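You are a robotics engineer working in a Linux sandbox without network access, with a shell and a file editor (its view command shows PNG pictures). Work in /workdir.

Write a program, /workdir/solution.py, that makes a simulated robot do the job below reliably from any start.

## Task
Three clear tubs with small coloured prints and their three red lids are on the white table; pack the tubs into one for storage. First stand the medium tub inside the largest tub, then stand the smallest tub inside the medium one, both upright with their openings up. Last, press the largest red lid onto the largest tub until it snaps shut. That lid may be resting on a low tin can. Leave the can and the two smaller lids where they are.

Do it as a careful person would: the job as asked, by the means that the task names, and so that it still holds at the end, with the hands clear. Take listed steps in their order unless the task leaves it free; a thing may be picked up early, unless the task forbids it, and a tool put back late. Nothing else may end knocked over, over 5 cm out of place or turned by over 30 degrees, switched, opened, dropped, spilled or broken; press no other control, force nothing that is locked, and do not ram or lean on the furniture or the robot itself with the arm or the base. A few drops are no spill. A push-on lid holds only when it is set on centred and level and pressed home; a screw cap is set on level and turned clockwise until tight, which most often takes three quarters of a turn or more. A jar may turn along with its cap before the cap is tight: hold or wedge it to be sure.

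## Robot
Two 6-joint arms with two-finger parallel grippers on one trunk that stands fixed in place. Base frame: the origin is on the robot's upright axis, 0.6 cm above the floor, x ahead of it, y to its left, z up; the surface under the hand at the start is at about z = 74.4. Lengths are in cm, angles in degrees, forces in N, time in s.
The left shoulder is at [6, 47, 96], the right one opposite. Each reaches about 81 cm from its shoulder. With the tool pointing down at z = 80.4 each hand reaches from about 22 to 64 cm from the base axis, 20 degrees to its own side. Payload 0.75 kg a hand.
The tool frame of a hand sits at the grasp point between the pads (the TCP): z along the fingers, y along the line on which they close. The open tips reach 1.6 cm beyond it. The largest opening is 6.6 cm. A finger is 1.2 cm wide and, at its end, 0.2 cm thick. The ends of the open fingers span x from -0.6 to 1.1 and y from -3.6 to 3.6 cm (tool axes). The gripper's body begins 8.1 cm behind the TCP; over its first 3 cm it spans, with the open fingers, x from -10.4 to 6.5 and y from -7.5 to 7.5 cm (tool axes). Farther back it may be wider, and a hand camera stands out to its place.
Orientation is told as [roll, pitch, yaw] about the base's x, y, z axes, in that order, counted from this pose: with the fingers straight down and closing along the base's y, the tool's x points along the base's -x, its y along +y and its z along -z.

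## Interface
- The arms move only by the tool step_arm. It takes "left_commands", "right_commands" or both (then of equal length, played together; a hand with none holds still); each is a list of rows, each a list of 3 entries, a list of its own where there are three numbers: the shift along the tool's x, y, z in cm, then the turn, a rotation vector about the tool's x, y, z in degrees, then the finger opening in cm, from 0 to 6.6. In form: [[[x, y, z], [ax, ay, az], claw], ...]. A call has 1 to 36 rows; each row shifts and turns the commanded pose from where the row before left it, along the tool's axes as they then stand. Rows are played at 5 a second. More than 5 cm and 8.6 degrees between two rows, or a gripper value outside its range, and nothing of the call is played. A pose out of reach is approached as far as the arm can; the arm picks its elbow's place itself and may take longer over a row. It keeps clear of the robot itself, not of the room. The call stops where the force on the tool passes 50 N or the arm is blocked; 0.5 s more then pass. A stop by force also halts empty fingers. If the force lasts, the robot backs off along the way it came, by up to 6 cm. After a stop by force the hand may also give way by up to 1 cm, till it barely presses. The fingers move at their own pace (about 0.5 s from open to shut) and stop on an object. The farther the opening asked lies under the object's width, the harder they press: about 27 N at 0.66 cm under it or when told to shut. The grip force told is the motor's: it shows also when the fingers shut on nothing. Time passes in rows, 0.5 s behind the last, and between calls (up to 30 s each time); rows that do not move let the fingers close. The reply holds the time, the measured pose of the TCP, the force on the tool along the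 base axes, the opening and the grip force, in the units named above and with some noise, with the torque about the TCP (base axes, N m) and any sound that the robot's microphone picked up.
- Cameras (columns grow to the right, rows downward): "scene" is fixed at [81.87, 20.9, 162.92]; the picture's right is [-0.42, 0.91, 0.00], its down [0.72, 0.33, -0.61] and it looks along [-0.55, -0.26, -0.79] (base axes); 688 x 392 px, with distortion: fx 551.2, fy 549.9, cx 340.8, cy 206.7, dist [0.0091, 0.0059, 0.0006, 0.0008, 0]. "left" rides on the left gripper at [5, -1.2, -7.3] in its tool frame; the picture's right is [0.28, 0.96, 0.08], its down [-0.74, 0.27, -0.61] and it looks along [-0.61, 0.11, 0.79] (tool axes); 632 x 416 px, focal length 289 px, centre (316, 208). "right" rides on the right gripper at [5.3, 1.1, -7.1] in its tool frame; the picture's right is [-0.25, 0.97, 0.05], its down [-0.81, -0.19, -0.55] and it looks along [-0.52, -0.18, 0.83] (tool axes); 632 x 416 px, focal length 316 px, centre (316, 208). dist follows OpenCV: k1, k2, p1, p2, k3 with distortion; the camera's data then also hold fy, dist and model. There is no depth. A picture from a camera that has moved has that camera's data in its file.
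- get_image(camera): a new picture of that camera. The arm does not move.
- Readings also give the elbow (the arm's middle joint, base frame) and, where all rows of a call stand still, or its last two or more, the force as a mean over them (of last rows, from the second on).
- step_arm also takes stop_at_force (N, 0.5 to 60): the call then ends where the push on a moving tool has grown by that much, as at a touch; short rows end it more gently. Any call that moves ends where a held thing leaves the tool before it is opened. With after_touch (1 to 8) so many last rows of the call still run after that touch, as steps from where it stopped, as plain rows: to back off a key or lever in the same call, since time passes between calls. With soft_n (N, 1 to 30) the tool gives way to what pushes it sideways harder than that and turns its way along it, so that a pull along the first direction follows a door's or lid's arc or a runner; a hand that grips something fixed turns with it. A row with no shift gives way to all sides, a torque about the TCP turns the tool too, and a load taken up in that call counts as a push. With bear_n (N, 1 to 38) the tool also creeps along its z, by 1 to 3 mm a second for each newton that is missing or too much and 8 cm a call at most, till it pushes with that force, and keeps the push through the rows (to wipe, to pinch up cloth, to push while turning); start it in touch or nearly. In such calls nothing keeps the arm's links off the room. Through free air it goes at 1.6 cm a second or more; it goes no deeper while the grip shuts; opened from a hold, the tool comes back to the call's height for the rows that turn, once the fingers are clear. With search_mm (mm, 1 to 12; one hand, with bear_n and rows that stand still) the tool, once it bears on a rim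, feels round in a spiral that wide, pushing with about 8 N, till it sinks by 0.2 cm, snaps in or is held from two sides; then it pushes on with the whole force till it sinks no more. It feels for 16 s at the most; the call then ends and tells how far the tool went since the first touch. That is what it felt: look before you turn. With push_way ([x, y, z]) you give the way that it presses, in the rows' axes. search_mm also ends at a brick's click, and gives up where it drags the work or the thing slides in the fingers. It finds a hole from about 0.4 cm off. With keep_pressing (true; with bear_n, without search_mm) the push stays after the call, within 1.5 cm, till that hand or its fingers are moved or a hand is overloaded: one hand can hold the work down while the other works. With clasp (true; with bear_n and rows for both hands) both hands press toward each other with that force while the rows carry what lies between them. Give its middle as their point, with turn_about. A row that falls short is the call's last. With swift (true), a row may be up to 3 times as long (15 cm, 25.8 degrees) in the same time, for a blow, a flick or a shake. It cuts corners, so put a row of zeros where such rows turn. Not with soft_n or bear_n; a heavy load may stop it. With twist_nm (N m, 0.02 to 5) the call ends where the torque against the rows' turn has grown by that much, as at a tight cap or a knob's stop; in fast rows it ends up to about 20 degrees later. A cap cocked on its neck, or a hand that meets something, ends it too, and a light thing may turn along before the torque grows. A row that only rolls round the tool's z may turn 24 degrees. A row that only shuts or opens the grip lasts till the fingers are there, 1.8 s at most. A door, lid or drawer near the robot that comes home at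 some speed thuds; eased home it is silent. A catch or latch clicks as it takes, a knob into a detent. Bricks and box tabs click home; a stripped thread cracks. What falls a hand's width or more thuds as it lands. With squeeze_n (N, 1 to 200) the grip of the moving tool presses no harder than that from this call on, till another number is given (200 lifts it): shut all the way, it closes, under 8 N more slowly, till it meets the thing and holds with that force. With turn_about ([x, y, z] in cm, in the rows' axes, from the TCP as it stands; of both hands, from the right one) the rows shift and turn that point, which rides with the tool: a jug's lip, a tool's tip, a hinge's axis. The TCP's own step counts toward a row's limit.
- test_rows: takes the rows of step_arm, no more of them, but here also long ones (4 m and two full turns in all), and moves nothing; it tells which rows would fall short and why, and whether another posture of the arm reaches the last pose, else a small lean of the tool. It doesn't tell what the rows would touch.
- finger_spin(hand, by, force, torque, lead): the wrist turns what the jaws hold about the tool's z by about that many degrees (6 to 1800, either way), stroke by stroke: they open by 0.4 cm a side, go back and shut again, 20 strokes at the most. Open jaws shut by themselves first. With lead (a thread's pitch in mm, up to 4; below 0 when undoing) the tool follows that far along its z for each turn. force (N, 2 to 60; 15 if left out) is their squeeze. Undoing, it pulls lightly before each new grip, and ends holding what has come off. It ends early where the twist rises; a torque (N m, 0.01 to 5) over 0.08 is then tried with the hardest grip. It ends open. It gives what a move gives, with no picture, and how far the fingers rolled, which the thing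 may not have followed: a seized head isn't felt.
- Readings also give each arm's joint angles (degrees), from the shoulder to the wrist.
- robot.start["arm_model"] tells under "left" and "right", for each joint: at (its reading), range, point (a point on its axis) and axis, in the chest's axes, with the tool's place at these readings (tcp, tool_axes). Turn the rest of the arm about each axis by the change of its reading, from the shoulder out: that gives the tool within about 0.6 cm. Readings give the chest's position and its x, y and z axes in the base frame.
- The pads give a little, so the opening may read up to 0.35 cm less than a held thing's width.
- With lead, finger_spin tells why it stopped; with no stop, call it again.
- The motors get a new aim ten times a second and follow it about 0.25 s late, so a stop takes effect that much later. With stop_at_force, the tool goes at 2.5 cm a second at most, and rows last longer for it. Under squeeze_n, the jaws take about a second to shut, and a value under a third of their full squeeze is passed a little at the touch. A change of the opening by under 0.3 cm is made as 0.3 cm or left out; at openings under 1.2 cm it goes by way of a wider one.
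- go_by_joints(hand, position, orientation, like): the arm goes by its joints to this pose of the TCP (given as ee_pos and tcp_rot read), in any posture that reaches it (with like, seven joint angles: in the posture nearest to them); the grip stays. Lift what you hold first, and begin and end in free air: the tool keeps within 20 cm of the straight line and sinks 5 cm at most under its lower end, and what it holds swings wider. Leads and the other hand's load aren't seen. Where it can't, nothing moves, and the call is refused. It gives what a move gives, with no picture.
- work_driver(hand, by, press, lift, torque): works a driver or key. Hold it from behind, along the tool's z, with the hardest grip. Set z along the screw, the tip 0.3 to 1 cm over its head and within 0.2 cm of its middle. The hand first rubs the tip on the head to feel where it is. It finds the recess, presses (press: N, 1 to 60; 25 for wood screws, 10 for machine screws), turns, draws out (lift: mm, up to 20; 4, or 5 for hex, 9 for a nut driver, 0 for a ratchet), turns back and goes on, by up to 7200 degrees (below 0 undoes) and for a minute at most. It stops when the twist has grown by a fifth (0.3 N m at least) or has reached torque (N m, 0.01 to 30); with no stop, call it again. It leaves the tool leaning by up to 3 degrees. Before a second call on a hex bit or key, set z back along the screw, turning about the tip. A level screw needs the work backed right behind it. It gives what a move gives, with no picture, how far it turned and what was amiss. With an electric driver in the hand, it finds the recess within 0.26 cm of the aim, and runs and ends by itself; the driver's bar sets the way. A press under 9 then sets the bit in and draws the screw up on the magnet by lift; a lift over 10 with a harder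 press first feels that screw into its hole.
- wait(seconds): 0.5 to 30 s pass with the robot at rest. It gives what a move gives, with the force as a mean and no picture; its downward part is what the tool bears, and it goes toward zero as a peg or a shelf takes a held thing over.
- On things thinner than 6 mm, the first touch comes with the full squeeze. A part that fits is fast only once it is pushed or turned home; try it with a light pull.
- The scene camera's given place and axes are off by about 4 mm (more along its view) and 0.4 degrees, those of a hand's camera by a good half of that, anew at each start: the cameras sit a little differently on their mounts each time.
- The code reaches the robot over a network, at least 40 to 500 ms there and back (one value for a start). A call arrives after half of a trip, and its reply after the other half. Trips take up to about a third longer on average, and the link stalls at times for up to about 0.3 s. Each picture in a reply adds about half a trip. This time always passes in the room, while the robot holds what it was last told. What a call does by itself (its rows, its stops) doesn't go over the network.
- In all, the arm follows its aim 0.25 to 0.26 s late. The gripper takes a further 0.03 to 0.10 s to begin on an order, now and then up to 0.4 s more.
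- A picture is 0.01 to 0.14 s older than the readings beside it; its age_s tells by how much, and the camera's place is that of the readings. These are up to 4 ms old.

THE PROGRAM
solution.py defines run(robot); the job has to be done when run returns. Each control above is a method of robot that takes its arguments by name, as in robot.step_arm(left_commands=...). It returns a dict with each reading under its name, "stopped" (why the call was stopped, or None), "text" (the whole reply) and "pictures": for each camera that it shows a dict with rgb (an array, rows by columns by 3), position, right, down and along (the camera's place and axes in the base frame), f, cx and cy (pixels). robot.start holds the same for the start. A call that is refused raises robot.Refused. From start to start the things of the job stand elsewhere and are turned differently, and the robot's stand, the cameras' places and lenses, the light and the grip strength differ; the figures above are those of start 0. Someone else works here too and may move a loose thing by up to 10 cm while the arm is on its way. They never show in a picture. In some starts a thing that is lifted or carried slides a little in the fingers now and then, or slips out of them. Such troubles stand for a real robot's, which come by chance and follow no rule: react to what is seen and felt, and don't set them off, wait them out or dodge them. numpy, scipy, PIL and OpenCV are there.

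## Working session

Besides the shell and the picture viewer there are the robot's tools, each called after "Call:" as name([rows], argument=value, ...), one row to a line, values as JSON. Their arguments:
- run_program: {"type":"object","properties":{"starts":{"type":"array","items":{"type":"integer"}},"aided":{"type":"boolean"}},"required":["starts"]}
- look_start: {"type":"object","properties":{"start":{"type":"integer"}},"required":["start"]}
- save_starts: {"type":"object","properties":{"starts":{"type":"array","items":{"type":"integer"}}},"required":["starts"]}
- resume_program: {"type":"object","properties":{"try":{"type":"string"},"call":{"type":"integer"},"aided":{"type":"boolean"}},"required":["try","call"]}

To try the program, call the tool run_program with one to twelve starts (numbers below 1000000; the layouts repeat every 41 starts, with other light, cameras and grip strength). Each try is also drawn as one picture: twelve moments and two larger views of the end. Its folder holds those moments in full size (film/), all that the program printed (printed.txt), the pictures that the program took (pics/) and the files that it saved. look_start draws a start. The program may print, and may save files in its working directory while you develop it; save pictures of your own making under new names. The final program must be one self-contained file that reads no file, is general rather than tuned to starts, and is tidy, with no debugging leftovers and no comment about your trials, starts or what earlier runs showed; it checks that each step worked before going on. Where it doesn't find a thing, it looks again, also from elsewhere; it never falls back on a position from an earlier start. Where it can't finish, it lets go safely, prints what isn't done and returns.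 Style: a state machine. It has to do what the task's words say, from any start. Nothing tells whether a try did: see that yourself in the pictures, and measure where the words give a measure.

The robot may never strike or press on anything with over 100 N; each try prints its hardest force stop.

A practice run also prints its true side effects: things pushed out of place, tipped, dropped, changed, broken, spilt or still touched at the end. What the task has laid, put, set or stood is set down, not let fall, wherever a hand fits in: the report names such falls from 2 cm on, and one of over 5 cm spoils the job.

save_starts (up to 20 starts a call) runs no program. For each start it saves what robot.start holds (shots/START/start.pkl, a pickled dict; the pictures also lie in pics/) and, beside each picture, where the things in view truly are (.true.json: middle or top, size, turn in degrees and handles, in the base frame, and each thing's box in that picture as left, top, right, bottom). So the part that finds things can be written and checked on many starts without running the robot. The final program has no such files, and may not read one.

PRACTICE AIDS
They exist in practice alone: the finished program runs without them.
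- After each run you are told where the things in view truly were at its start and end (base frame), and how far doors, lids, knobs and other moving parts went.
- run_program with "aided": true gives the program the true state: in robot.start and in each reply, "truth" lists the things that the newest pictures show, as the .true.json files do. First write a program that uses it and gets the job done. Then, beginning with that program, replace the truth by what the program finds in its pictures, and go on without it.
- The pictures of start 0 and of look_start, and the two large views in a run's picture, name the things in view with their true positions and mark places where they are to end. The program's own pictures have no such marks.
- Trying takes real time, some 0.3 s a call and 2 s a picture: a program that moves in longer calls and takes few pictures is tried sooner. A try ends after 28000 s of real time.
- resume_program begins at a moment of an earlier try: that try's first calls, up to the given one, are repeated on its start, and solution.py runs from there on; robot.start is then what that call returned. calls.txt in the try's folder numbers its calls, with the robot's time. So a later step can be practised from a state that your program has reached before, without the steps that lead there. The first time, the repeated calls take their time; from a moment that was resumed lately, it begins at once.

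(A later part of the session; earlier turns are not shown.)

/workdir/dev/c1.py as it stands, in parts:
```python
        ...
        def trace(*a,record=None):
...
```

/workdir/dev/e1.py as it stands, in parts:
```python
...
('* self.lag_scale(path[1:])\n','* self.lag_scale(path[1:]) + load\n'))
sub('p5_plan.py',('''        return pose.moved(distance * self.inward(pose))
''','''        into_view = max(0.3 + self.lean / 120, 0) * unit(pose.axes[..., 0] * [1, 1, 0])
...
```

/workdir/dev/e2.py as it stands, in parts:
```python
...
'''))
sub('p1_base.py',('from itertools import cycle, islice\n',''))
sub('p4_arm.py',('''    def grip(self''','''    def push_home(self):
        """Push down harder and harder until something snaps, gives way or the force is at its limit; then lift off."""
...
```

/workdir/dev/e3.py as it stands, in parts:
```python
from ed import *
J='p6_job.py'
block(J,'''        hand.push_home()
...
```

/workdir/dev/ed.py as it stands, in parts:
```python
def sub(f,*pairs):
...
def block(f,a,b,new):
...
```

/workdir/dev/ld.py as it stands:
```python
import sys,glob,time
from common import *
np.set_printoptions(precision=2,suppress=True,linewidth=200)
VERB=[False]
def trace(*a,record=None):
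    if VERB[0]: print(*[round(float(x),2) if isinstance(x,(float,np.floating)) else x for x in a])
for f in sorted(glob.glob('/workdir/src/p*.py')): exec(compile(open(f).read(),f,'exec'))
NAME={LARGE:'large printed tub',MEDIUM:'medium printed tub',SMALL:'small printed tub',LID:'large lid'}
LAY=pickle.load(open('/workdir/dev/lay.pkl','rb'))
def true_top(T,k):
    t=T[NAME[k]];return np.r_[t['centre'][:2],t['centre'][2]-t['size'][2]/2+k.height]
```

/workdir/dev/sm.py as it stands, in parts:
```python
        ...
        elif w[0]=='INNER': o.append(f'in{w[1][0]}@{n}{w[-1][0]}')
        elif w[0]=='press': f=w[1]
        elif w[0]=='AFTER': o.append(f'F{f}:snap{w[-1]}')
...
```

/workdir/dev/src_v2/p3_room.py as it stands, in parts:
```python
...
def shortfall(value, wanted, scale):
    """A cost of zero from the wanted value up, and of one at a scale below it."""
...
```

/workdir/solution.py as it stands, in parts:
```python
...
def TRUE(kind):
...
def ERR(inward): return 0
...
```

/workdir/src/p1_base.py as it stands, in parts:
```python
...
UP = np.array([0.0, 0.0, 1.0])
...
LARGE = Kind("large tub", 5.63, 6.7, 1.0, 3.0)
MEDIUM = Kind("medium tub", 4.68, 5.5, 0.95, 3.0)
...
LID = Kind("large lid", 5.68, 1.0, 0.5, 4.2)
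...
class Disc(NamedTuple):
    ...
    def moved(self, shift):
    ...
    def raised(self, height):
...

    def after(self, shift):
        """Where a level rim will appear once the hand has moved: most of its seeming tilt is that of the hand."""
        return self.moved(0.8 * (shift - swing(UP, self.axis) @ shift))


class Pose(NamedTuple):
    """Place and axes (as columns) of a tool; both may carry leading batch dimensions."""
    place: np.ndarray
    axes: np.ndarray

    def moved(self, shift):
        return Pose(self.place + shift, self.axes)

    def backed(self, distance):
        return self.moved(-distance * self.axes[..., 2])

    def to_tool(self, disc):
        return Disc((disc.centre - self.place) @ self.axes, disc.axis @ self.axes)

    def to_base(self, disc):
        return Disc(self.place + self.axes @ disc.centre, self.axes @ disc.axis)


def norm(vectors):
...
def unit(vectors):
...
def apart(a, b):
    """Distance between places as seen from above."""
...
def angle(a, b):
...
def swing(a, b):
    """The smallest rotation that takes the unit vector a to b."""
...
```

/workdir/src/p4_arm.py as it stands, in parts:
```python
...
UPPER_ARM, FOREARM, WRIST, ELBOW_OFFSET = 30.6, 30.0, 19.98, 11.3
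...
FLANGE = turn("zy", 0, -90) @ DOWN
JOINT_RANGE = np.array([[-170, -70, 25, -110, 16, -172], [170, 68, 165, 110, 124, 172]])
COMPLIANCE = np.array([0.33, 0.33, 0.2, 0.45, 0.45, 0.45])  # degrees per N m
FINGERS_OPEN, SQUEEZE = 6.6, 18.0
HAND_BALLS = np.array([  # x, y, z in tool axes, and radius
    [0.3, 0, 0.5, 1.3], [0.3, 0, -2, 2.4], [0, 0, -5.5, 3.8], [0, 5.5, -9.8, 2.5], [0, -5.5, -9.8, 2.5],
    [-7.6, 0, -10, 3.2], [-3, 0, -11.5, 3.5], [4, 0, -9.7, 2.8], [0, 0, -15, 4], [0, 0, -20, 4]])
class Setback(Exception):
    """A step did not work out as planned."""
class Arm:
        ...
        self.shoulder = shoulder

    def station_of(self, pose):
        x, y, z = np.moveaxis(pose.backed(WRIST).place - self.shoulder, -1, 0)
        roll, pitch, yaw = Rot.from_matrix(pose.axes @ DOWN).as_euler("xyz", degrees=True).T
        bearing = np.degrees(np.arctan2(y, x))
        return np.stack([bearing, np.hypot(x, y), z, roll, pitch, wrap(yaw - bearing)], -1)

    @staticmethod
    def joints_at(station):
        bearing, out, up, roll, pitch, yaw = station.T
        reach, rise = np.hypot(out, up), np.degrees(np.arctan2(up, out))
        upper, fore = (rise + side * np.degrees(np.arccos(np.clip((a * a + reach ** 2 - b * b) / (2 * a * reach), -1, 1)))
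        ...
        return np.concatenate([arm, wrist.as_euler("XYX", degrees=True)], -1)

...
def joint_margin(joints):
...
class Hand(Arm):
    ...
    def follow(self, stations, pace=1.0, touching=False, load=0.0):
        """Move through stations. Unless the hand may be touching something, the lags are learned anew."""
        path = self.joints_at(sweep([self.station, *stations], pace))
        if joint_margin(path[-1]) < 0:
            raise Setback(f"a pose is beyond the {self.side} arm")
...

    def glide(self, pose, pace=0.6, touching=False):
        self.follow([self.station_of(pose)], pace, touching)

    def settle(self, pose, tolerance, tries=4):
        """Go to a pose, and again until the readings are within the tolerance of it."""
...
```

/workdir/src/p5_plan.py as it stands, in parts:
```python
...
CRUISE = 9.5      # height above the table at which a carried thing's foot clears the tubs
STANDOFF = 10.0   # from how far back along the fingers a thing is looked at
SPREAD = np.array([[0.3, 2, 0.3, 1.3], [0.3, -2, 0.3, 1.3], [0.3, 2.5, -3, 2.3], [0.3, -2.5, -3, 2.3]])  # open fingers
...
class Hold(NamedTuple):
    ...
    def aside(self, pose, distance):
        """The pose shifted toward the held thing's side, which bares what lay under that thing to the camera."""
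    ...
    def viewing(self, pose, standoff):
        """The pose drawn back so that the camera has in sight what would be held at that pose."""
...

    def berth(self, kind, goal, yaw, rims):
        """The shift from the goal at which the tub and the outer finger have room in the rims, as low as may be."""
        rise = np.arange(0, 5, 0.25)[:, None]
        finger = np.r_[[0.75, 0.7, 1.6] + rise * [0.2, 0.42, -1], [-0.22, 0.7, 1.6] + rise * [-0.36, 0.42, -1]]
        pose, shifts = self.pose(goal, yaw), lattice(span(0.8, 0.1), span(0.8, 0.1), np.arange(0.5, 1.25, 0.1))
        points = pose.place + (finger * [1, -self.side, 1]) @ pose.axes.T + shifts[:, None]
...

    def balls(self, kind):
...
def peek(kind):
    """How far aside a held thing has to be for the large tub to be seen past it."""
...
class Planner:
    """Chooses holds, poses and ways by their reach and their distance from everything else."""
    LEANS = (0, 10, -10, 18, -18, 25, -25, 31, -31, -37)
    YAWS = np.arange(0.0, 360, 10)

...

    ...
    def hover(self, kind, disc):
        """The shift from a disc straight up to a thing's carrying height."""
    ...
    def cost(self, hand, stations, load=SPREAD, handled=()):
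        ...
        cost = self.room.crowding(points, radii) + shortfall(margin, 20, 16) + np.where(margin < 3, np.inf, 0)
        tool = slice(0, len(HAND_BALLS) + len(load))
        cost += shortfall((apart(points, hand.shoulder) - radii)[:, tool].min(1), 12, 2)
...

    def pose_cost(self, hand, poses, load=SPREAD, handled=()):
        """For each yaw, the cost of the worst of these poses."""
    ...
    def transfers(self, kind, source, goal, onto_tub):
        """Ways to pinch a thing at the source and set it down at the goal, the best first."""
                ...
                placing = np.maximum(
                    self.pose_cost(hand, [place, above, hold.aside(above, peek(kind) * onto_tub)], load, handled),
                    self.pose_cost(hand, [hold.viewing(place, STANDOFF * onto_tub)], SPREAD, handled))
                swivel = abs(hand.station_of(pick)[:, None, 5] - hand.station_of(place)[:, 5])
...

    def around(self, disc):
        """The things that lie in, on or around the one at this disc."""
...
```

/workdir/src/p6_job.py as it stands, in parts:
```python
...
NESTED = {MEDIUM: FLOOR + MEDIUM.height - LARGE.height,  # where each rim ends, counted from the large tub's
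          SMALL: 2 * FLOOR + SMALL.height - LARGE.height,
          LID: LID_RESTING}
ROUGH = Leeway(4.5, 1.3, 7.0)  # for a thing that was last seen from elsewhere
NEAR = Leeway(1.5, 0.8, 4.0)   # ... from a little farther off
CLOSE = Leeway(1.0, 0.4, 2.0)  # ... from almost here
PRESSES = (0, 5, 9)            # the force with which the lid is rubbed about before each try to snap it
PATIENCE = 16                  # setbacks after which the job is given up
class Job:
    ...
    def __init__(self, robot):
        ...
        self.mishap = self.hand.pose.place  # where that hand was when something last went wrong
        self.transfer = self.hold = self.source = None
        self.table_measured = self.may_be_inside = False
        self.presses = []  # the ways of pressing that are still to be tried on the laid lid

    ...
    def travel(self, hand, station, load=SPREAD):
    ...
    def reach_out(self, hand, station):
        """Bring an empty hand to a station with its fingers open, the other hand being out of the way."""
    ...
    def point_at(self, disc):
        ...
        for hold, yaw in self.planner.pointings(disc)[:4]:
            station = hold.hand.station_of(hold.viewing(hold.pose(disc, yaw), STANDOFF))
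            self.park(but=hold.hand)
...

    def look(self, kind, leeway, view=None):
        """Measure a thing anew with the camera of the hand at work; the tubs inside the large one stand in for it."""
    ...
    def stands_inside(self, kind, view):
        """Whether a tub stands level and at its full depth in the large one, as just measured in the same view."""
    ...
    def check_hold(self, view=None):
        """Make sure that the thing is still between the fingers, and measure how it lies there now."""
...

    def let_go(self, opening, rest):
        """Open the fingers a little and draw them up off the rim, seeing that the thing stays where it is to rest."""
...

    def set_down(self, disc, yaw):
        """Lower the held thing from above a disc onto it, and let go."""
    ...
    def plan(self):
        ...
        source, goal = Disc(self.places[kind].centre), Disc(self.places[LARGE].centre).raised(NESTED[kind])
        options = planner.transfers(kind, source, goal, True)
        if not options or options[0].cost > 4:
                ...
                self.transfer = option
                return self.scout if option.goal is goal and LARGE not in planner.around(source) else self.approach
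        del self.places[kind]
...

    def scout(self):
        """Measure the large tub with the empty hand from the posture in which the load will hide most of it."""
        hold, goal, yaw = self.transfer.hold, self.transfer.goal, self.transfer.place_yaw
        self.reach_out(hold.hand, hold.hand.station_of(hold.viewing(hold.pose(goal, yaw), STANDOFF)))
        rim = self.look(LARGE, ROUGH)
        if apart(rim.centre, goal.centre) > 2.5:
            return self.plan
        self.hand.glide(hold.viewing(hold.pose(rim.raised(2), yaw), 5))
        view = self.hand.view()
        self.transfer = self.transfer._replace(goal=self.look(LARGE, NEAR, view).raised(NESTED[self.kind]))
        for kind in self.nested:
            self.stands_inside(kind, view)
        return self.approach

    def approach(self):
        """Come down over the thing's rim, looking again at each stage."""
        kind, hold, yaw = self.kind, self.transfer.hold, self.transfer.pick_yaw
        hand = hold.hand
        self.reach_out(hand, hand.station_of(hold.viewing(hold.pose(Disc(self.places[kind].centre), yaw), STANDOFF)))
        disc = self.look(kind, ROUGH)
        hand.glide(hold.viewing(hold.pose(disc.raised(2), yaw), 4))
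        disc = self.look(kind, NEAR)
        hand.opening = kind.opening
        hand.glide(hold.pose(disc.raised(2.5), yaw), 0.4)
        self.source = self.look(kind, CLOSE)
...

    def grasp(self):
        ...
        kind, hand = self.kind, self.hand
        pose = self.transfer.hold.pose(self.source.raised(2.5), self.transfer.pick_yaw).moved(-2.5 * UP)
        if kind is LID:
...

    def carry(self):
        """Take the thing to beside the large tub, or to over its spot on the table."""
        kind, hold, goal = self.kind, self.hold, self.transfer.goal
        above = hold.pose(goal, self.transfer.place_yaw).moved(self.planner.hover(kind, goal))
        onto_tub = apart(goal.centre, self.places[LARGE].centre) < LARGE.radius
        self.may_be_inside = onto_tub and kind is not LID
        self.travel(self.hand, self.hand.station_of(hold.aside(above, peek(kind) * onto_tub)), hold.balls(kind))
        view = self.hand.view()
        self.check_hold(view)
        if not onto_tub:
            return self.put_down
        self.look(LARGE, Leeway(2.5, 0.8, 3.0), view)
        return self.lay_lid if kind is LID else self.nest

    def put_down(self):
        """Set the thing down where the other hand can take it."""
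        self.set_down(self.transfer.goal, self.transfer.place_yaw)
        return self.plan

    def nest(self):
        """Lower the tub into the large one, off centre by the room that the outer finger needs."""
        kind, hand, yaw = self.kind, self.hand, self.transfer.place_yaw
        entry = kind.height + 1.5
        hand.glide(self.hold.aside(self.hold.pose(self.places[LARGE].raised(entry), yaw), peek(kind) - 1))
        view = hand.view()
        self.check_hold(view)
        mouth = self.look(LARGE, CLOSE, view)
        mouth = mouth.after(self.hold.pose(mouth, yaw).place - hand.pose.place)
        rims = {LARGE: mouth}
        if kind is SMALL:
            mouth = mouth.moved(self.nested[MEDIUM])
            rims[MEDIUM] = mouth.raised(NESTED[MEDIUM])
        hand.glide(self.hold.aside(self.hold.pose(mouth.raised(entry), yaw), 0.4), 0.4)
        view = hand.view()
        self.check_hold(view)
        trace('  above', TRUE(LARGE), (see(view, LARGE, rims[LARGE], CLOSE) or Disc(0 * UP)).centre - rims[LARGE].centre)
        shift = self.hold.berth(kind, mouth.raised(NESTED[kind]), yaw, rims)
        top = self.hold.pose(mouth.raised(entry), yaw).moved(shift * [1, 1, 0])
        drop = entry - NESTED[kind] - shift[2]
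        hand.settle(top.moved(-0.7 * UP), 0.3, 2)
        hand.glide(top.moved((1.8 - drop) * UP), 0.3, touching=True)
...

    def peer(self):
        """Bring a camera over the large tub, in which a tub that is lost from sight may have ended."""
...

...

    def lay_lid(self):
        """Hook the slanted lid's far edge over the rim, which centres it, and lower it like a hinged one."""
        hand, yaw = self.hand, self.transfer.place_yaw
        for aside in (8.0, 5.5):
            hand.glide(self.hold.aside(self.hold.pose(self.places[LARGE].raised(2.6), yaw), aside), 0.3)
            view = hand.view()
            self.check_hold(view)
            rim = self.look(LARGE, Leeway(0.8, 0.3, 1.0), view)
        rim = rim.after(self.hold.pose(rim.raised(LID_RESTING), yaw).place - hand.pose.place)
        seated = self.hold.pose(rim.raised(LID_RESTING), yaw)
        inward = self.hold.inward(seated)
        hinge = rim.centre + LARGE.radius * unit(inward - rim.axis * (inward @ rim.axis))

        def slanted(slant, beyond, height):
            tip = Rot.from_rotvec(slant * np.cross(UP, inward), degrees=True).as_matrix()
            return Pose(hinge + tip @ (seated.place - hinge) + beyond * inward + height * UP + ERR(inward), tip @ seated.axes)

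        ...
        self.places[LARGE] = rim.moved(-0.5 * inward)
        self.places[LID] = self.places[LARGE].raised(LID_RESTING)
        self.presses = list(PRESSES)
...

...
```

```bash
cd /workdir/dev; python3 - <<'E'
from ld import *
for s in range(41):
    T=LAY[s];d=[min(apart(true_top(T,k),np.array([6,y,96.])) for y in(47,-47)) if NAME[k] in T else 0 for k in NAME]
    if max(d)>62: print(s,np.round(d))
E
for r in 019_start0 019_start8 021_start1 021_start6 021_start9 021_start14 021_start16; do grep -m1 -B12 -A12 "SETBACK approach" ../runs/$r/trace.txt | grep "saw\|lead" | sed 's/\[.*|//' | tr '\n' ' '; echo; done
```

```text
1 [69. 64. 49. 47.]
2 [67. 58. 52. 53.]
7 [56. 64. 46.  0.]
9 [55. 68. 60.  0.]
11 [58. 50. 37. 62.]
12 [64. 54. 54. 40.]
14 [63. 59. 57. 56.]
16 [67. 64. 56. 61.]
17 [68. 51. 67. 53.]
19 [68. 54. 47. 60.]
22 [62. 47. 45. 43.]
23 [63. 46. 48. 59.]
25 [59. 70. 52. 42.]
29 [62. 67. 45. 43.]
32 [52. 62. 30. 53.]
39 [66. 69. 52. 55.]
  saw medium tub  true [53.4, -27.1] 79.8 tilt 0   saw medium tub  true [53.4, -27.1] 79.8 tilt 0   lead medium tub  true [58.1, -22.1] 79.8 tilt 0 
  saw medium tub  true [34.6, -11.1] 81.3 tilt 0   lead medium tub  true [34.9, -20.4] 81.3 tilt 0 
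  saw small tub  true [42.1, -13.6] 79.4 tilt 0   lead small tub  true [49.0, -19.0] 79.4 tilt 0 
  saw medium tub  true [45.4, -33.8] 80.3 tilt 0   lead medium tub  true [41.1, -38.0] 80.3 tilt 0 
  saw medium tub  true [73.7, 46.7] 81.4 tilt 0   lead medium tub  true [80.4, 46.5] 81.4 tilt 0 
  saw medium tub  true [62.6, -29.1] 80.2 tilt 0   lead medium tub  true [68.3, -24.0] 80.2 tilt 0 
  saw medium tub  true [66.3, -26.3] 81.2 tilt 0   lead medium tub  true [57.9, -26.7] 81.2 tilt 0 
```

```bash
cd /workdir/dev; cat > e4.py <<'E'
from ed import *
J='p6_job.py'
block('p1_base.py','\n    def after(self','\n\nclass Pose','')
sub('p4_arm.py',('[[-170, -70, 25, -110, 16, -172], [170, 68, 165, 110, 124, 172]])','[[-170, -70, -10, -110, 16, -169], [170, 67, 165, 110, 122, 169]])  # a little inside the stops\nREACH = 60.2  # of the wrist from the shoulder, with the elbow still slightly bent'),
('if joint_margin(path[-1]) < 0:','if joint_margin(path[-1]) < -5:'),
('''    @staticmethod
    def joints_at''','''    def station_for(self, pose):
        """The station of a pose, the tool being tipped about its grasp point if the wrist cannot get so far."""
        wrist = pose.backed(WRIST).place
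        for _ in range(20):
            wrist = self.shoulder + unit(wrist - self.shoulder) * min(norm(wrist - self.shoulder), REACH)
            wrist = pose.place + WRIST * unit(wrist - pose.place)
        if angle(pose.axes[:, 2], unit(pose.place - wrist)) > 12:
            raise Setback("a pose is out of reach")
        return self.station_of(Pose(pose.place, swing(pose.axes[:, 2], unit(pose.place - wrist)) @ pose.axes))

    @staticmethod
    def joints_at'''),
('self.follow([self.station_of(','self.follow([self.station_for('))
sub(J,('hand.station_of(','hand.station_for('))
P='p5_plan.py'
sub(P,('LEANS = (0, 10, -10, 18, -18, 25, -25, 31, -31, -37)','LEANS = (0, 10, -10, 18, -18, 25, -25, 31, -31, -37, -43, -49, -54, -59)'),
('''        tool = slice(0,''','''        spare = REACH - norm(stations[:, 1:3])
        headroom = (points[..., 2] - radii)[:, 3:len(HAND_BALLS)].min(1) - self.table
        cost += shortfall(spare, 3.5, 2.0) + shortfall(headroom, 2.5, 1.0) + np.where(np.minimum(spare, headroom) < 0.3, np.inf, 0)
        tool = slice(0,'''),
('STANDOFF = 10.0 ','SIGHT = 2.5       # from how far above its working pose the hand takes the deciding look\nSLANT = 9.0       # of the lid while its far edge is hooked over the rim\nSTANDOFF = 10.0 '),
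('''    def berth(self, kind, goal, yaw, rims):
        """The shift from the goal at''','''    def slanted(self, pose, slant):
        """The pose raised by tipping the held thing about its far edge."""
        hinge = self.pinch + 2 * (self.disc.centre - self.pinch)
        tip = Rot.from_rotvec(slant * unit(np.cross(self.disc.axis, hinge - self.pinch)), degrees=True).as_matrix()
        return Pose(pose.place + pose.axes @ (hinge - tip @ hinge), pose.axes @ tip)

    def berth(self, kind, pose, rims):
        """The shift from a pose at'''),
('pose, shifts = self.pose(goal, yaw), lattice','goal, shifts = pose.to_base(self.disc), lattice'),
('''                    self.pose_cost(hand, [place, above, hold.aside(above, peek(kind) * onto_tub)], load, handled),
''','''                    self.pose_cost(hand, [place, above, hold.aside(above, peek(kind) * onto_tub),
                                          hold.slanted(place, SLANT * (kind is LID and onto_tub))], load, handled),
'''))
block(J,'        options = planner.transfers(kind','            taken =','''        options = [] if LARGE in planner.around(source) else planner.transfers(kind, source, goal, True)
        if not options or options[0].cost > 4:
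''')
sub(J,(' and LARGE not in planner.around(source) else self.approach',' else self.approach'),
('disc.raised(2.5), yaw), 0.4)','disc.raised(SIGHT), yaw), 0.4)'),('self.source.raised(2.5), self.transfer.pick_yaw).moved(-2.5 * UP)','self.source.raised(SIGHT), self.transfer.pick_yaw).moved(-SIGHT * UP)'),
('self.transfer = self.hold = self.source = None','self.transfer = self.hold = self.source = None\n        self.mouth = self.beside = None  # the large rim as seen from right above; a pose to see it past the load'))
block(J,'    def scout(self):','    def approach','''    def scout(self):
        """Measure the large tub with the empty hand from the very pose in which the load will hide it.

        The hand's true axes are some degrees off their readings, so only a look from that pose is exact.
        """
        kind, hold, yaw = self.kind, self.transfer.hold, self.transfer.place_yaw
        hand = hold.hand
        self.reach_out(hand, hand.station_for(hold.viewing(hold.pose(self.transfer.goal, yaw), STANDOFF)))
        rim = self.look(LARGE, ROUGH)
        if apart(rim.centre, self.transfer.goal.centre) > 2.5:
            return self.plan
        hand.glide(hold.pose(rim.raised(SIGHT + 1.5), yaw))
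        rim = self.look(LARGE, NEAR)
        hand.glide(hold.pose(rim.raised(SIGHT), yaw), 0.4)
        view = hand.view()
        self.mouth = self.look(LARGE, CLOSE, view)
        for inner in self.nested:
            self.stands_inside(inner, view)
        self.beside = hold.aside(hold.pose(self.mouth, yaw).moved(self.planner.hover(kind, self.mouth)), peek(kind))
        hand.glide(self.beside)
        self.look(LARGE, NEAR)
        return self.approach

''')
block(J,'    def carry(self):','    def peer','''    def carry(self):
        """Take the thing to beside the large tub and see that this has stayed put, or to over its spot on the table."""
        kind, hand, hold, goal = self.kind, self.hand, self.hold, self.transfer.goal
        if LARGE not in self.planner.around(goal):
            above = hold.pose(goal, self.transfer.place_yaw).moved(self.planner.hover(kind, goal))
            self.travel(hand, hand.station_for(above), hold.balls(kind))
            return self.put_down
        self.may_be_inside = kind is not LID
        self.travel(hand, hand.station_for(self.beside), hold.balls(kind))
        view, before = hand.view(), self.places[LARGE]
        self.check_hold(view)
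        shift = apart(self.look(LARGE, NEAR, view).centre, before.centre)
        trace('  SHIFT', shift)
        if shift > 0.8:
            raise Setback("the large tub has moved")
        return self.lay_lid if kind is LID else self.nest

    def put_down(self):
        """Set the thing down where it can be taken again."""
        self.check_hold()
        self.set_down(self.transfer.goal, self.transfer.place_yaw)
        return self.plan

    def nest(self):
        """Lower the tub into the large one, off centre by the room that the outer finger needs."""
        kind, hand = self.kind, self.hand
        offset = self.nested.get(MEDIUM, np.zeros(3))
        rims = {LARGE: self.mouth} | {k: self.mouth.raised(NESTED[k]).moved(offset) for k in self.nested}
        entry = kind.height + 1.5 - NESTED[kind]
        hand.glide(self.seated().moved(offset + entry * UP), 0.5)
        self.check_hold()
        low = self.seated().moved(offset)
        shift = self.hold.berth(kind, low, rims)
        low = low.moved(shift * [1, 1, 0])
        hand.settle(low.moved((entry - 0.7) * UP), 0.3, 2)
        hand.glide(low.moved((shift[2] + 1.8) * UP), 0.3, touching=True)
        hand.glide(low.moved(shift[2] * UP), 0.2, touching=True)
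        trace('  low', hand.pose.place - low.place - shift[2] * UP, self.check_hold(), TRUE(LARGE))
        self.let_go(1.0, self.mouth.raised(NESTED[kind]).moved(offset))
        hand.opening = FINGERS_OPEN
        hand.glide(self.transfer.hold.viewing(hand.pose, 6))
        return self.inspect

''')
sub(J,('    def let_go(self','''    def seated(self):
        """The tool's pose when the held thing is in its place in or on the large tub."""
        pose = self.hold.pose(self.mouth.raised(SIGHT), self.transfer.place_yaw)
        return pose.moved((NESTED[self.kind] - SIGHT) * UP)

    def let_go(self'''))
block(J,'    def lay_lid(self):','        self.places[LID] = self.places[LARGE]','''    def lay_lid(self):
        """Hook the slanted lid's far edge over the rim, which centres it, and lower it like a hinged one."""
        hand = self.hand
        hand.glide(self.hold.slanted(self.seated(), SLANT).moved(1.5 * (UP + self.hold.inward(hand.pose))), 0.4)
        self.check_hold()
        self.link.snapped = False
        seated = self.seated()
        inward = unit((seated.axes @ (self.hold.disc.centre - self.hold.pinch)) * [1, 1, 0])
        sideways, stray = np.cross(UP, inward), 0.0
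        for slant, beyond, height in HOOKING:
            pose = self.hold.slanted(seated, slant).moved(beyond * inward + height * UP)
            hand.glide(pose.moved(-stray * sideways + ERR(inward)), 0.1, touching=True)
            stray += 0.6 * (hand.pose.place - pose.place) @ sideways
            trace('  HOOK', slant, beyond, (hand.pose.place - pose.place) @ np.array([inward, sideways, UP]).T, inward, hand.view() and TRUE(LID), TRUE(LARGE))
        self.places[LARGE] = self.mouth.moved(-0.5 * inward)
''')
sub(J,('PRESSES = (','''HOOKING = ((SLANT, 1.2, 0.5), (SLANT, 1.0, -0.3), (SLANT, 0.55, -0.35), (SLANT, 0.1, -0.35), (SLANT, -0.35, -0.35),
           (5.0, -0.45, -0.4))  # the lid's slant, how far it lies beyond its seat, and how far above it
PRESSES = ('''))
E
python3 e4.py; cat > lay.py <<'E'
import sys,glob,re,ast,numpy as np
tr=lambda l:[(np.array(ast.literal_eval(a)),float(b),int(c)) for a,b,c in re.findall(r'true (\[.*?\]) ([\d.]+) tilt (\d+)',l)]
for d in sorted(glob.glob(f'/workdir/runs/{sys.argv[1]}*'),key=lambda d:(d.split('_')[0],int(d.split('start')[1]))):
    o=[]
    for l in open(d+'/trace.txt'):
        w=l.split()
        if not w: continue
        if w[0]=='option': lean=w[1][0]+w[3]
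        if w[0]=='HOOK':
            e,u=[np.array(l.split('[')[i].split(']')[0].split(),float) for i in(1,2)];lid,tub=tr(l);M=np.array([u[:2],[-u[1],u[0]]])
            if not o: t0=tub[0]
            o.append([*(M@(lid[0]-tub[0]))*10,e[1]*10,10*(lid[1]-tub[1]-12*np.radians(lid[2])),lid[2],10*np.linalg.norm(tub[0]-t0)])
        if w[0]=='LAID' and o:
            lid,tub=tr(l);o=np.round(o).astype(int).T
            print(d.split('_')[-1][5:],lean,' '.join(n+','.join(map(str,r)) for n,r in zip(('in','lat','e','h','t','m'),o)),'=>',(M@(lid[0]-tub[0])*10).round().astype(int),round(lid[1]-tub[1],1));o=[]
E
sed -i "s/        elif w\[0\]=='press'/        elif w[0]=='SHIFT' and float(w[1])>.25: o.append('shift'+w[1])\n&/" sm.py; cd ..; sh dev/mk.sh 'PATIENCE=6'; python3 --version
```

```text
Python 3.13.15
```

Call:
run_program(starts=[1,2,4,5,6,7,9,13,14,16], aided=true)

```text
start 1: the program ran to its end; ended at 217 s after 124 calls; force stops 0; side effects: none; picture: runs/023_start1/film.png
truly, at the start (base frame, cm): medium printed tub middle [66.1, -26.4, 77.9], turned 66.0 degrees; small printed tub middle [42.1, -13.6, 77.3], turned 126.0 degrees; tub medium top [66.1, -26.4, 75.4], turned 66.0 degrees; large printed tub middle [57.5, -0.7, 78.5], turned 13.0 degrees; large lid middle [46.9, 24.2, 79.0], turned -131.0 degrees; can of tuna middle [46.9, 24.2, 77.0], turned -131.0 degrees; porridge oats box middle [56.4, -56.6, 85.1], turned 63.0 degrees; funnel middle [65.3, 27.6, 81.3], turned 160.0 degrees
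truly, at the end (base frame, cm): medium printed tub middle [57.9, -0.7, 78.2], turned 142.0 degrees; tub large top [58.1, -1.0, 75.4], turned 16.0 degrees; small printed tub middle [57.6, -0.1, 77.9], turned -140.0 degrees; tub medium top [57.9, -0.7, 75.7], turned 142.0 degrees; large printed tub middle [58.1, -1.0, 78.5], turned 16.0 degrees; kitchen scale middle [32.1, 61.4, 76.0], turned -93.0 degrees; porridge oats box middle [56.4, -56.6, 85.1], turned 63.0 degrees; can of tuna middle [46.9, 24.2, 77.0], turned -131.0 degrees
Done: the tubs are nested and the lid is snapped on.

start 2: the program ran to its end; ended at 410 s after 297 calls; force stops 5, the hardest at 54 N; side effects: none; picture: runs/023_start2/film.png
truly, at the start (base frame, cm): medium printed tub middle [58.2, -21.9, 77.8], turned 113.0 degrees; tub large top [55.3, 1.8, 75.3], turned -117.0 degrees; small printed tub middle [43.0, -11.1, 77.2], turned 163.0 degrees; tub medium top [58.2, -21.9, 75.3], turned 113.0 degrees; large printed tub middle [55.3, 1.8, 78.4], turned -117.0 degrees; large lid middle [53.0, 21.8, 79.0], turned -42.0 degrees; can of tuna middle [53.0, 21.8, 76.9], turned -42.0 degrees
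truly, at the end (base frame, cm): medium printed tub middle [55.1, 1.8, 78.1], turned 97.0 degrees; large printed tub middle [55.2, 1.5, 78.4], turned -115.0 degrees; kitchen scale tare button middle [30.5, 45.2, 76.9], slid to -0.0 (shut 0.0, open 0.2); kitchen scale middle [34.8, 54.5, 75.9], turned -57.0 degrees
truly, parts that move: kitchen scale tare button slides from 0 (shut) to 2 (open) mm: -0 at the start, -0 to -0 on the way, -0 at the end; washing-up liquid pump slides from 0 (shut) to 13 (open) mm: -0 at the start, -0 to -0 on the way, -0 at the end
approach: the medium tub is not seen where it was
press: the lid does not snap
press: the lid does not snap
press: the lid does not snap
press: the lid does not snap
press: the lid does not snap
Not done: the large lid is not snapped on

start 4: the program ran to its end; ended at 147 s after 120 calls; force stops 0; side effects: tub medium was dropped, not set down; medium printed tub was let fall 8 cm into its place; picture: runs/023_start4/film.png
truly, at the start (base frame, cm): medium printed tub middle [60.6, 20.0, 77.3], turned 33.0 degrees; tub large top [43.4, 49.8, 74.8], turned -19.0 degrees; small printed tub middle [43.8, 27.4, 76.7], turned 75.0 degrees; tub medium top [60.6, 20.0, 74.8], turned 33.0 degrees; large printed tub middle [43.4, 49.8, 77.9], turned -19.0 degrees; large lid middle [24.3, 42.8, 78.5], turned -43.0 degrees; can of tuna middle [24.3, 42.8, 76.4], turned -43.0 degrees; porridge oats box middle [41.9, 76.4, 85.8], turned -144.0 degrees; small lid middle [67.2, 50.1, 75.0], turned -39.0 degrees
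truly, at the end (base frame, cm): medium printed tub middle [43.9, 50.3, 77.6], turned 54.0 degrees; small printed tub middle [43.9, 51.0, 77.3], turned 106.0 degrees; large printed tub middle [43.5, 50.1, 77.9], turned -20.0 degrees; large lid middle [43.5, 50.1, 81.1], turned -34.0 degrees; can of tuna middle [24.3, 42.8, 76.4], turned -43.0 degrees; porridge oats box middle [41.9, 76.4, 85.8], turned -144.0 degrees
nest: the left arm stopped in row 11 (left hand): the held thing left the tool; the commanded pose is now the measured one
Done: the tubs are nested and the lid is snapped on.

start 5: the program ran to its end; ended at 180 s after 126 calls; force stops 0; side effects: none; picture: runs/023_start5/film.png
truly, at the start (base frame, cm): medium printed tub middle [16.3, -66.5, 78.6], turned 100.0 degrees; tub large top [50.7, -51.4, 76.1], turned 43.0 degrees; small printed tub middle [27.5, -34.4, 78.0], turned 103.0 degrees; tub medium top [16.3, -66.5, 76.1], turned 100.0 degrees; large printed tub middle [50.7, -51.4, 79.2], turned 43.0 degrees; porridge oats box middle [-9.8, -77.3, 86.5], turned -124.0 degrees; washing-up liquid pump middle [34.5, -62.0, 93.7], slid to -0.0 (shut 0.0, open 1.3); large lid middle [52.6, -22.6, 79.7], turned -121.0 degrees; medium lid middle [34.2, -79.9, 76.2], turned -120.0 degrees; washing-up liquid middle [35.5, -61.4, 83.1], turned -58.0 degrees; kitchen scale tare button middle [61.5, 14.8, 77.7], slid to -0.0 (shut 0.0, open 0.2)
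truly, at the end (base frame, cm): large printed tub middle [50.1, -50.8, 79.2], turned 41.0 degrees; washing-up liquid pump middle [34.5, -62.0, 93.7], slid to -0.0 (shut 0.0, open 1.3); washing-up liquid middle [35.5, -61.4, 83.1], turned -58.0 degrees; large lid middle [50.1, -50.8, 82.3], turned -161.0 degrees; small lid middle [49.0, -68.6, 76.2], turned -114.0 degrees
truly, parts that move: washing-up liquid pump slides from 0 (shut) to 13 (open) mm: -0 at the start, -0 to -0 on the way, -0 at the end; kitchen scale tare button slides from 0 (shut) to 2 (open) mm: -0 at the start, -0 to -0 on the way, -0 at the end
Done: the tubs are nested and the lid is snapped on.

start 6: the program ran to its end; ended at 236 s after 164 calls; force stops 1, the hardest at 50 N; side effects: medium printed tub was let fall 3 cm into its place; picture: runs/023_start6/film.png
truly, at the start (base frame, cm): medium printed tub middle [45.4, -33.8, 77.6], turned 16.0 degrees; tub large top [44.8, -9.8, 75.1], turned 176.0 degrees; small printed tub middle [24.0, -13.3, 77.0], turned 110.0 degrees; tub medium top [45.4, -33.8, 75.1], turned 16.0 degrees; large printed tub middle [44.8, -9.8, 78.2], turned 176.0 degrees; large lid middle [42.7, 18.4, 78.8], turned -101.0 degrees; can of tuna middle [42.7, 18.4, 76.7], turned -101.0 degrees; kitchen roll middle [56.2, -55.6, 86.3], turned -53.0 degrees; porridge oats box middle [41.8, -61.7, 85.8], turned -109.0 degrees; medium lid middle [61.1, -38.3, 75.3], turned -46.0 degrees; small lid middle [62.4, -18.8, 75.3], turned -131.0 degrees; funnel middle [71.1, -4.5, 81.1], turned -163.0 degrees
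truly, at the end (base frame, cm): medium printed tub middle [47.0, -9.1, 77.9], turned 31.0 degrees; small printed tub middle [46.4, -8.7, 77.6], turned 94.0 degrees; large printed tub middle [47.1, -9.1, 78.2], turned 177.0 degrees; porridge oats box middle [41.8, -61.7, 85.8], turned -109.0 degrees; kitchen scale tare button middle [32.8, 57.0, 76.7], slid to -0.0 (shut 0.0, open 0.2); kitchen roll middle [56.2, -55.6, 86.3], turned -53.0 degrees; kitchen scale middle [42.5, 60.3, 75.7], turned -104.0 degrees; can of tuna middle [42.9, 18.4, 76.7], turned -101.0 degrees
truly, parts that move: kitchen scale tare button slides from 0 (shut) to 2 (open) mm: -0 at the start, -0 to -0 on the way, -0 at the end
approach: the medium tub is not seen where it was
press: the lid does not snap
Done: the tubs are nested and the lid is snapped on.

start 7: the program ran to its end; ended at 324 s after 186 calls; force stops 0; side effects: none; picture: runs/023_start7/film.png
truly, at the start (base frame, cm): medium printed tub middle [18.6, -109.4, 78.6], turned -149.0 degrees; tub large top [47.5, -84.0, 76.1], turned 2.0 degrees; small printed tub middle [11.2, -92.6, 78.0], turned 59.0 degrees; tub medium top [18.6, -109.4, 76.1], turned -149.0 degrees; large printed tub middle [47.5, -84.0, 79.2], turned 2.0 degrees; washing-up liquid pump middle [43.5, -61.3, 93.7], slid to -0.0 (shut 0.0, open 1.3); washing-up liquid middle [43.2, -60.1, 83.2], turned 17.0 degrees
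truly, at the end (base frame, cm): medium printed tub middle [47.4, -84.0, 78.9], turned -124.0 degrees; tub large top [47.5, -83.6, 76.1], turned 1.0 degrees; small printed tub middle [47.7, -83.4, 78.6], turned 106.0 degrees; tub medium top [47.4, -84.0, 76.4], turned -124.0 degrees; large printed tub middle [47.5, -83.6, 79.2], turned 1.0 degrees; washing-up liquid pump middle [43.5, -61.3, 93.7], slid to -0.0 (shut 0.0, open 1.3); washing-up liquid middle [43.2, -60.1, 83.2], turned 17.0 degrees; funnel middle [60.4, -55.6, 82.1], turned -122.0 degrees
truly, parts that move: washing-up liquid pump slides from 0 (shut) to 13 (open) mm: -0 at the start, -0 to -0 on the way, -0 at the end
grasp: the fingers missed the rim of the large lid
approach: the large lid is not seen where it was
scout: the large tub is not seen where it was
grasp: the fingers do not get down over the large lid
scout: the large tub is not seen where it was
approach: the large lid is not seen where it was
Not done: the large lid is not snapped on

start 9: the program ran to its end; ended at 380 s after 271 calls; force stops 3, the hardest at 52 N; side effects: none; picture: runs/023_start9/film.png
truly, at the start (base frame, cm): medium printed tub middle [73.7, 46.7, 78.7], turned -44.0 degrees; tub large top [60.1, 58.3, 76.2], turned -56.0 degrees; small printed tub middle [65.7, 38.5, 78.1], turned 128.0 degrees; tub medium top [73.7, 46.7, 76.2], turned -44.0 degrees; large printed tub middle [60.1, 58.3, 79.3], turned -56.0 degrees; funnel middle [41.5, 73.9, 82.2], turned 83.0 degrees
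truly, at the end (base frame, cm): medium printed tub middle [58.9, 59.4, 79.0], turned -2.0 degrees; large printed tub middle [58.9, 59.6, 79.3], turned -55.0 degrees; funnel middle [41.5, 73.9, 82.2], turned 83.0 degrees; large lid middle [58.9, 59.6, 82.5], turned -70.0 degrees
truly, parts that move: kitchen scale tare button slides from 0 (shut) to 2 (open) mm: -0 at the start, -0 to -0 on the way, -0 at the end
grasp: the left arm stopped in row 6 (left hand): the held thing left the tool; the commanded pose is now the measured one
press: the lid does not snap
press: the lid does not snap
press: the lid does not snap
Done: the tubs are nested and the lid is snapped on.

start 13: the program ran to its end; ended at 387 s after 250 calls; force stops 3, the hardest at 50 N; side effects: none; picture: runs/023_start13/film.png
truly, at the start (base frame, cm): medium printed tub middle [51.4, -27.2, 77.6], turned -34.0 degrees; tub large top [43.8, -8.7, 75.1], turned -109.0 degrees; small printed tub middle [30.1, -23.9, 77.0], turned -104.0 degrees; tub medium top [51.4, -27.2, 75.1], turned -34.0 degrees; large printed tub middle [43.8, -8.7, 78.2], turned -109.0 degrees; porridge oats box middle [52.1, -51.6, 85.0], turned -18.0 degrees; large lid middle [38.5, 28.2, 78.8], turned -91.0 degrees; washing-up liquid pump middle [65.3, -48.6, 92.7], slid to -0.0 (shut 0.0, open 1.3); can of tuna middle [38.5, 28.2, 76.7], turned -91.0 degrees; washing-up liquid middle [66.1, -47.7, 82.2], turned -42.0 degrees; medium lid middle [67.6, -31.6, 75.3], turned -143.0 degrees; small lid middle [64.2, -13.5, 75.3], turned -108.0 degrees
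truly, at the end (base frame, cm): medium printed tub middle [41.9, -9.5, 77.9], turned -16.0 degrees; small printed tub middle [42.1, -8.8, 77.6], turned 146.0 degrees; large printed tub middle [41.8, -9.1, 78.2], turned -114.0 degrees; porridge oats box middle [52.1, -51.6, 85.0], turned -18.0 degrees; kitchen scale tare button middle [22.2, 65.2, 76.7], slid to -0.0 (shut 0.0, open 0.2); can of tuna middle [38.5, 28.3, 76.7], turned -91.0 degrees; washing-up liquid pump middle [65.3, -48.6, 92.7], slid to -0.0 (shut 0.0, open 1.3); kitchen scale middle [30.4, 71.4, 75.7], turned -86.0 degrees
truly, parts that move: washing-up liquid pump slides from 0 (shut) to 13 (open) mm: -0 at the start, -0 to -0 on the way, -0 at the end; kitchen scale tare button slides from 0 (shut) to 2 (open) mm: -0 at the start, -0 to -0 on the way, -0 at the end
press: the lid does not snap
press: the lid does not snap
press: the lid does not snap
Done: the tubs are nested and the lid is snapped on.

start 14: the program ran to its end; ended at 259 s after 163 calls; force stops 0; side effects: none; picture: runs/023_start14/film.png
truly, at the start (base frame, cm): medium printed tub middle [62.6, -29.1, 77.5], turned -152.0 degrees; tub large top [54.4, -6.6, 75.0], turned -62.0 degrees; small printed tub middle [39.3, -1.0, 76.9], turned -31.0 degrees; tub medium top [62.6, -29.1, 75.0], turned -152.0 degrees; large printed tub middle [54.4, -6.6, 78.1], turned -62.0 degrees; large lid middle [52.4, 14.9, 78.7], turned -50.0 degrees; can of tuna middle [52.4, 14.9, 76.6], turned -50.0 degrees; washing-up liquid pump middle [65.4, -46.9, 92.6], slid to -0.0 (shut 0.0, open 1.3)
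truly, at the end (base frame, cm): medium printed tub middle [54.3, -7.0, 77.8], turned -68.0 degrees; tub large top [53.9, -6.9, 75.0], turned -61.0 degrees; small printed tub middle [54.7, -7.4, 77.5], turned -37.0 degrees; tub medium top [54.3, -7.0, 75.3], turned -68.0 degrees; large printed tub middle [53.9, -6.9, 78.1], turned -61.0 degrees; porridge oats box middle [49.9, -67.4, 84.7], turned -93.0 degrees; washing-up liquid pump middle [65.4, -46.9, 92.6], slid to -0.0 (shut 0.0, open 1.3)
truly, parts that move: washing-up liquid pump slides from 0 (shut) to 13 (open) mm: -0 at the start, -0 to -0 on the way, -0 at the end; kitchen scale tare button slides from 0 (shut) to 2 (open) mm: -0 at the start, -0 to -0 on the way, -0 at the end
approach: the medium tub is not seen where it was
Done: the tubs are nested and the lid is snapped on.

start 16: the program ran to its end; ended at 247 s after 163 calls; force stops 0; side effects: none; picture: runs/023_start16/film.png
truly, at the start (base frame, cm): medium printed tub middle [66.3, -26.3, 78.5], turned -31.0 degrees; tub large top [62.1, -9.7, 76.0], turned 31.0 degrees; small printed tub middle [43.8, -5.6, 77.9], turned -74.0 degrees; tub medium top [66.3, -26.3, 76.0], turned -31.0 degrees; large printed tub middle [62.1, -9.7, 79.1], turned 31.0 degrees; large lid middle [56.1, 12.0, 79.7], turned -103.0 degrees; can of tuna middle [56.1, 12.0, 77.6], turned -103.0 degrees
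truly, at the end (base frame, cm): medium printed tub middle [60.0, -13.2, 78.8], turned -71.0 degrees; tub large top [60.3, -12.7, 76.0], turned 0.0 degrees; small printed tub middle [59.6, -12.6, 78.5], turned -148.0 degrees; tub medium top [60.0, -13.2, 76.3], turned -71.0 degrees; large printed tub middle [60.3, -12.7, 79.1], turned 0.0 degrees; kitchen scale tare button middle [37.8, 49.5, 77.6], slid to -0.0 (shut 0.0, open 0.2); kitchen scale middle [47.7, 51.6, 76.6], turned -111.0 degrees
truly, parts that move: kitchen scale tare button slides from 0 (shut) to 2 (open) mm: -0 at the start, -0 to -0 on the way, -0 at the end
approach: the medium tub is not seen where it was
Done: the tubs are nested and the lid is snapped on.
```

```bash
cd /workdir; python3 dev/sm.py 023; python3 dev/lay.py 023
```

```text
023_start1 |r-37(2.8) |r-37(2.7) |l-43(3.0) LAID@47(-0.1,-0.2,0.9,t2) F10:snap1 => Done: th
023_start2 |r31(3.1) !!9:approach medium tub is not seen where it was!! |r-43(2.8) |r-43(2.9) inm@39T |l31(2.5) shift0.29 LAID@54(-0.4,1.2,1.0,t3) F32:snap0 !!57:press lid does not snap!! NUDGED@60(-0.3,1.4,1.0,t3) F32:snap0 !!61:press lid does not snap!! NUDGED@64(-0.4,1.4,1.0,t3) F32:snap0 !!65:press lid does not snap!! |l-31(6.0) put_down |l25(1.8) LAID@89(-0.1,0.6,1.0,t3) F26:snap0 !!92:press lid does not snap!! NUDGED@95(-0.3,1.0,1.0,t3) F32:snap0 !!96:press lid does not snap!! => Not done
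023_start4 |l10(0.5) !!12:nest left arm stopped in row 11 (left hand): held thing left tool!! peer |l0(0.0) |l-10(0.1) LAID@44(0.0,0.1,0.9,t2) F26:snap1 => Done: th
023_start5 |r-10(0.4) |r-10(0.3) |r-10(0.3) inm@38T shift0.26 LAID@47(0.0,0.0,0.7,t0) F22:snap1 => Done: th
023_start6 |r0(0.0) !!9:approach medium tub is not seen where it was!! |r0(0.0) |r0(0.0) |l-43(2.5) LAID@54(0.5,0.2,1.0,t3) F22:snap0 !!57:press lid does not snap!! NUDGED@60(0.1,0.0,0.5,t0) F18:snap1 => Done: th
023_start7 |r18(0.8) |r0(0.0) |r18(1.9) !!36:grasp fingers missed rim of large lid!! |r-25(1.4) !!42:approach large lid is not seen where it was!! inm@44T inm@45T inm@47F ins@47F !!47:scout large tub is not seen where it was!! inm@51T |r31(3.5) !!55:grasp fingers do not get down over large lid!! inm@57F ins@57T inm@59F ins@59F !!59:scout large tub is not seen where it was!! search inm@68T inm@69T inm@71T |r31(6.2) !!74:approach large lid is not seen where it was!! => Not done
023_start9 |l-31(5.5) |l10(0.6) |l10(0.6) !!36:grasp left arm stopped in row 6 (left hand): held thing left tool!! |l10(0.5) LAID@55(-0.2,-0.4,1.0,t2) F32:snap0 !!58:press lid does not snap!! NUDGED@61(-0.3,-0.6,1.0,t2) F32:snap0 !!62:press lid does not snap!! NUDGED@65(-0.3,-0.6,1.0,t2) F26:snap0 !!66:press lid does not snap!! |l0(3.4) put_down |l0(0.0) shift0.35 LAID@90(0.0,0.0,0.8,t0) F18:snap1 => Done: th
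023_start13 |r0(0.0) |r0(0.4) |l-37(2.0) LAID@47(0.3,0.3,1.0,t2) F32:snap0 !!50:press lid does not snap!! NUDGED@53(0.6,0.5,1.0,t3) F32:snap0 !!54:press lid does not snap!! NUDGED@57(0.7,0.6,1.0,t3) F26:snap0 !!58:press lid does not snap!! |r0(3.1) put_down |r0(0.0) LAID@82(0.0,0.0,0.8,t0) F22:snap1 => Done: th
023_start14 |r18(0.6) !!9:approach medium tub is not seen where it was!! |r18(0.8) |r18(0.7) |l0(3.7) put_down |r18(0.6) LAID@60(0.0,0.2,0.9,t2) F22:snap1 => Done: th
023_start16 |r-37(2.0) !!9:approach medium tub is not seen where it was!! |r31(1.9) stays@22:FF |r25(1.4) |l-25(6.1) put_down |r25(1.4) LAID@60(0.0,0.0,0.8,t0) F22:snap1 => Done: th
1 l-43 in8,7,2,3,2,1 lat1,1,1,0,0,0 e-1,0,0,0,0,0 h9,0,-2,-1,-1,5 t7,7,8,7,7,3 m0,0,0,4,8,8 => [2 0] 0.9
2 l31 in8,6,3,-2,-7,-9 lat-9,-9,-5,-9,-8,-9 e-1,-1,3,-1,0,-1 h5,1,6,5,5,12 t8,7,7,6,6,0 m0,0,0,0,0,0 => [-9 -9] 1.0
2 l25 in10,10,6,0,-5,-7 lat-5,1,-4,-1,-4,-4 e-2,3,-1,1,-1,-2 h-1,-2,2,4,6,4 t9,9,7,7,6,3 m0,0,0,0,0,0 => [-5 -4] 1.0
4 l-10 in11,9,5,0,-1,-1 lat0,1,0,0,0,0 e0,1,0,0,0,0 h14,5,4,5,7,9 t5,5,5,5,4,1 m0,0,0,0,3,3 => [-1  0] 0.9
5 r-10 in12,8,3,2,3,1 lat1,1,-1,0,-1,-1 e0,0,-2,1,0,0 h7,-3,-2,-2,-2,5 t8,8,8,8,8,3 m0,0,0,4,8,7 => [0 0] 0.7
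6 l-43 in11,10,5,1,-4,-4 lat1,-1,0,1,0,0 e1,-1,0,1,0,0 h8,-2,-2,-1,3,9 t8,8,8,8,8,2 m0,0,0,0,0,0 => [-5  0] 1.0
9 l10 in11,9,9,6,2,1 lat-5,-5,-5,-4,-5,-4 e0,-1,0,0,0,0 h3,-2,-1,-1,-1,5 t9,8,7,7,7,3 m0,0,4,6,6,6 => [ 1 -4] 1.0
9 l0 in11,10,6,2,2,1 lat-7,-1,-5,-2,-3,1 e-3,3,-2,1,-2,2 h0,-2,0,0,0,6 t9,8,7,7,7,2 m0,0,1,1,6,6 => [0 0] 0.8
13 l-37 in11,9,5,2,-5,-4 lat-3,1,-2,3,-1,0 e-2,1,-2,3,-2,-1 h3,-2,1,3,6,12 t8,8,6,6,5,1 m0,0,1,1,3,3 => [-4  0] 1.0
13 r0 in10,9,3,1,1,0 lat2,1,2,0,-1,-1 e0,0,1,-1,0,0 h9,1,-2,-2,0,4 t8,8,9,9,8,4 m0,0,0,1,6,7 => [0 0] 0.8
14 r18 in13,11,7,1,2,2 lat2,1,2,0,1,-1 e0,0,1,-1,2,0 h4,-3,-2,-1,-1,7 t8,8,8,7,7,2 m0,0,0,0,5,5 => [ 2 -1] 0.9
16 r25 in13,11,7,2,2,1 lat0,-2,0,0,-1,0 e0,-2,0,1,-1,0 h1,1,-1,0,-1,6 t8,8,7,6,7,2 m0,0,0,1,6,6 => [0 0] 0.8
```

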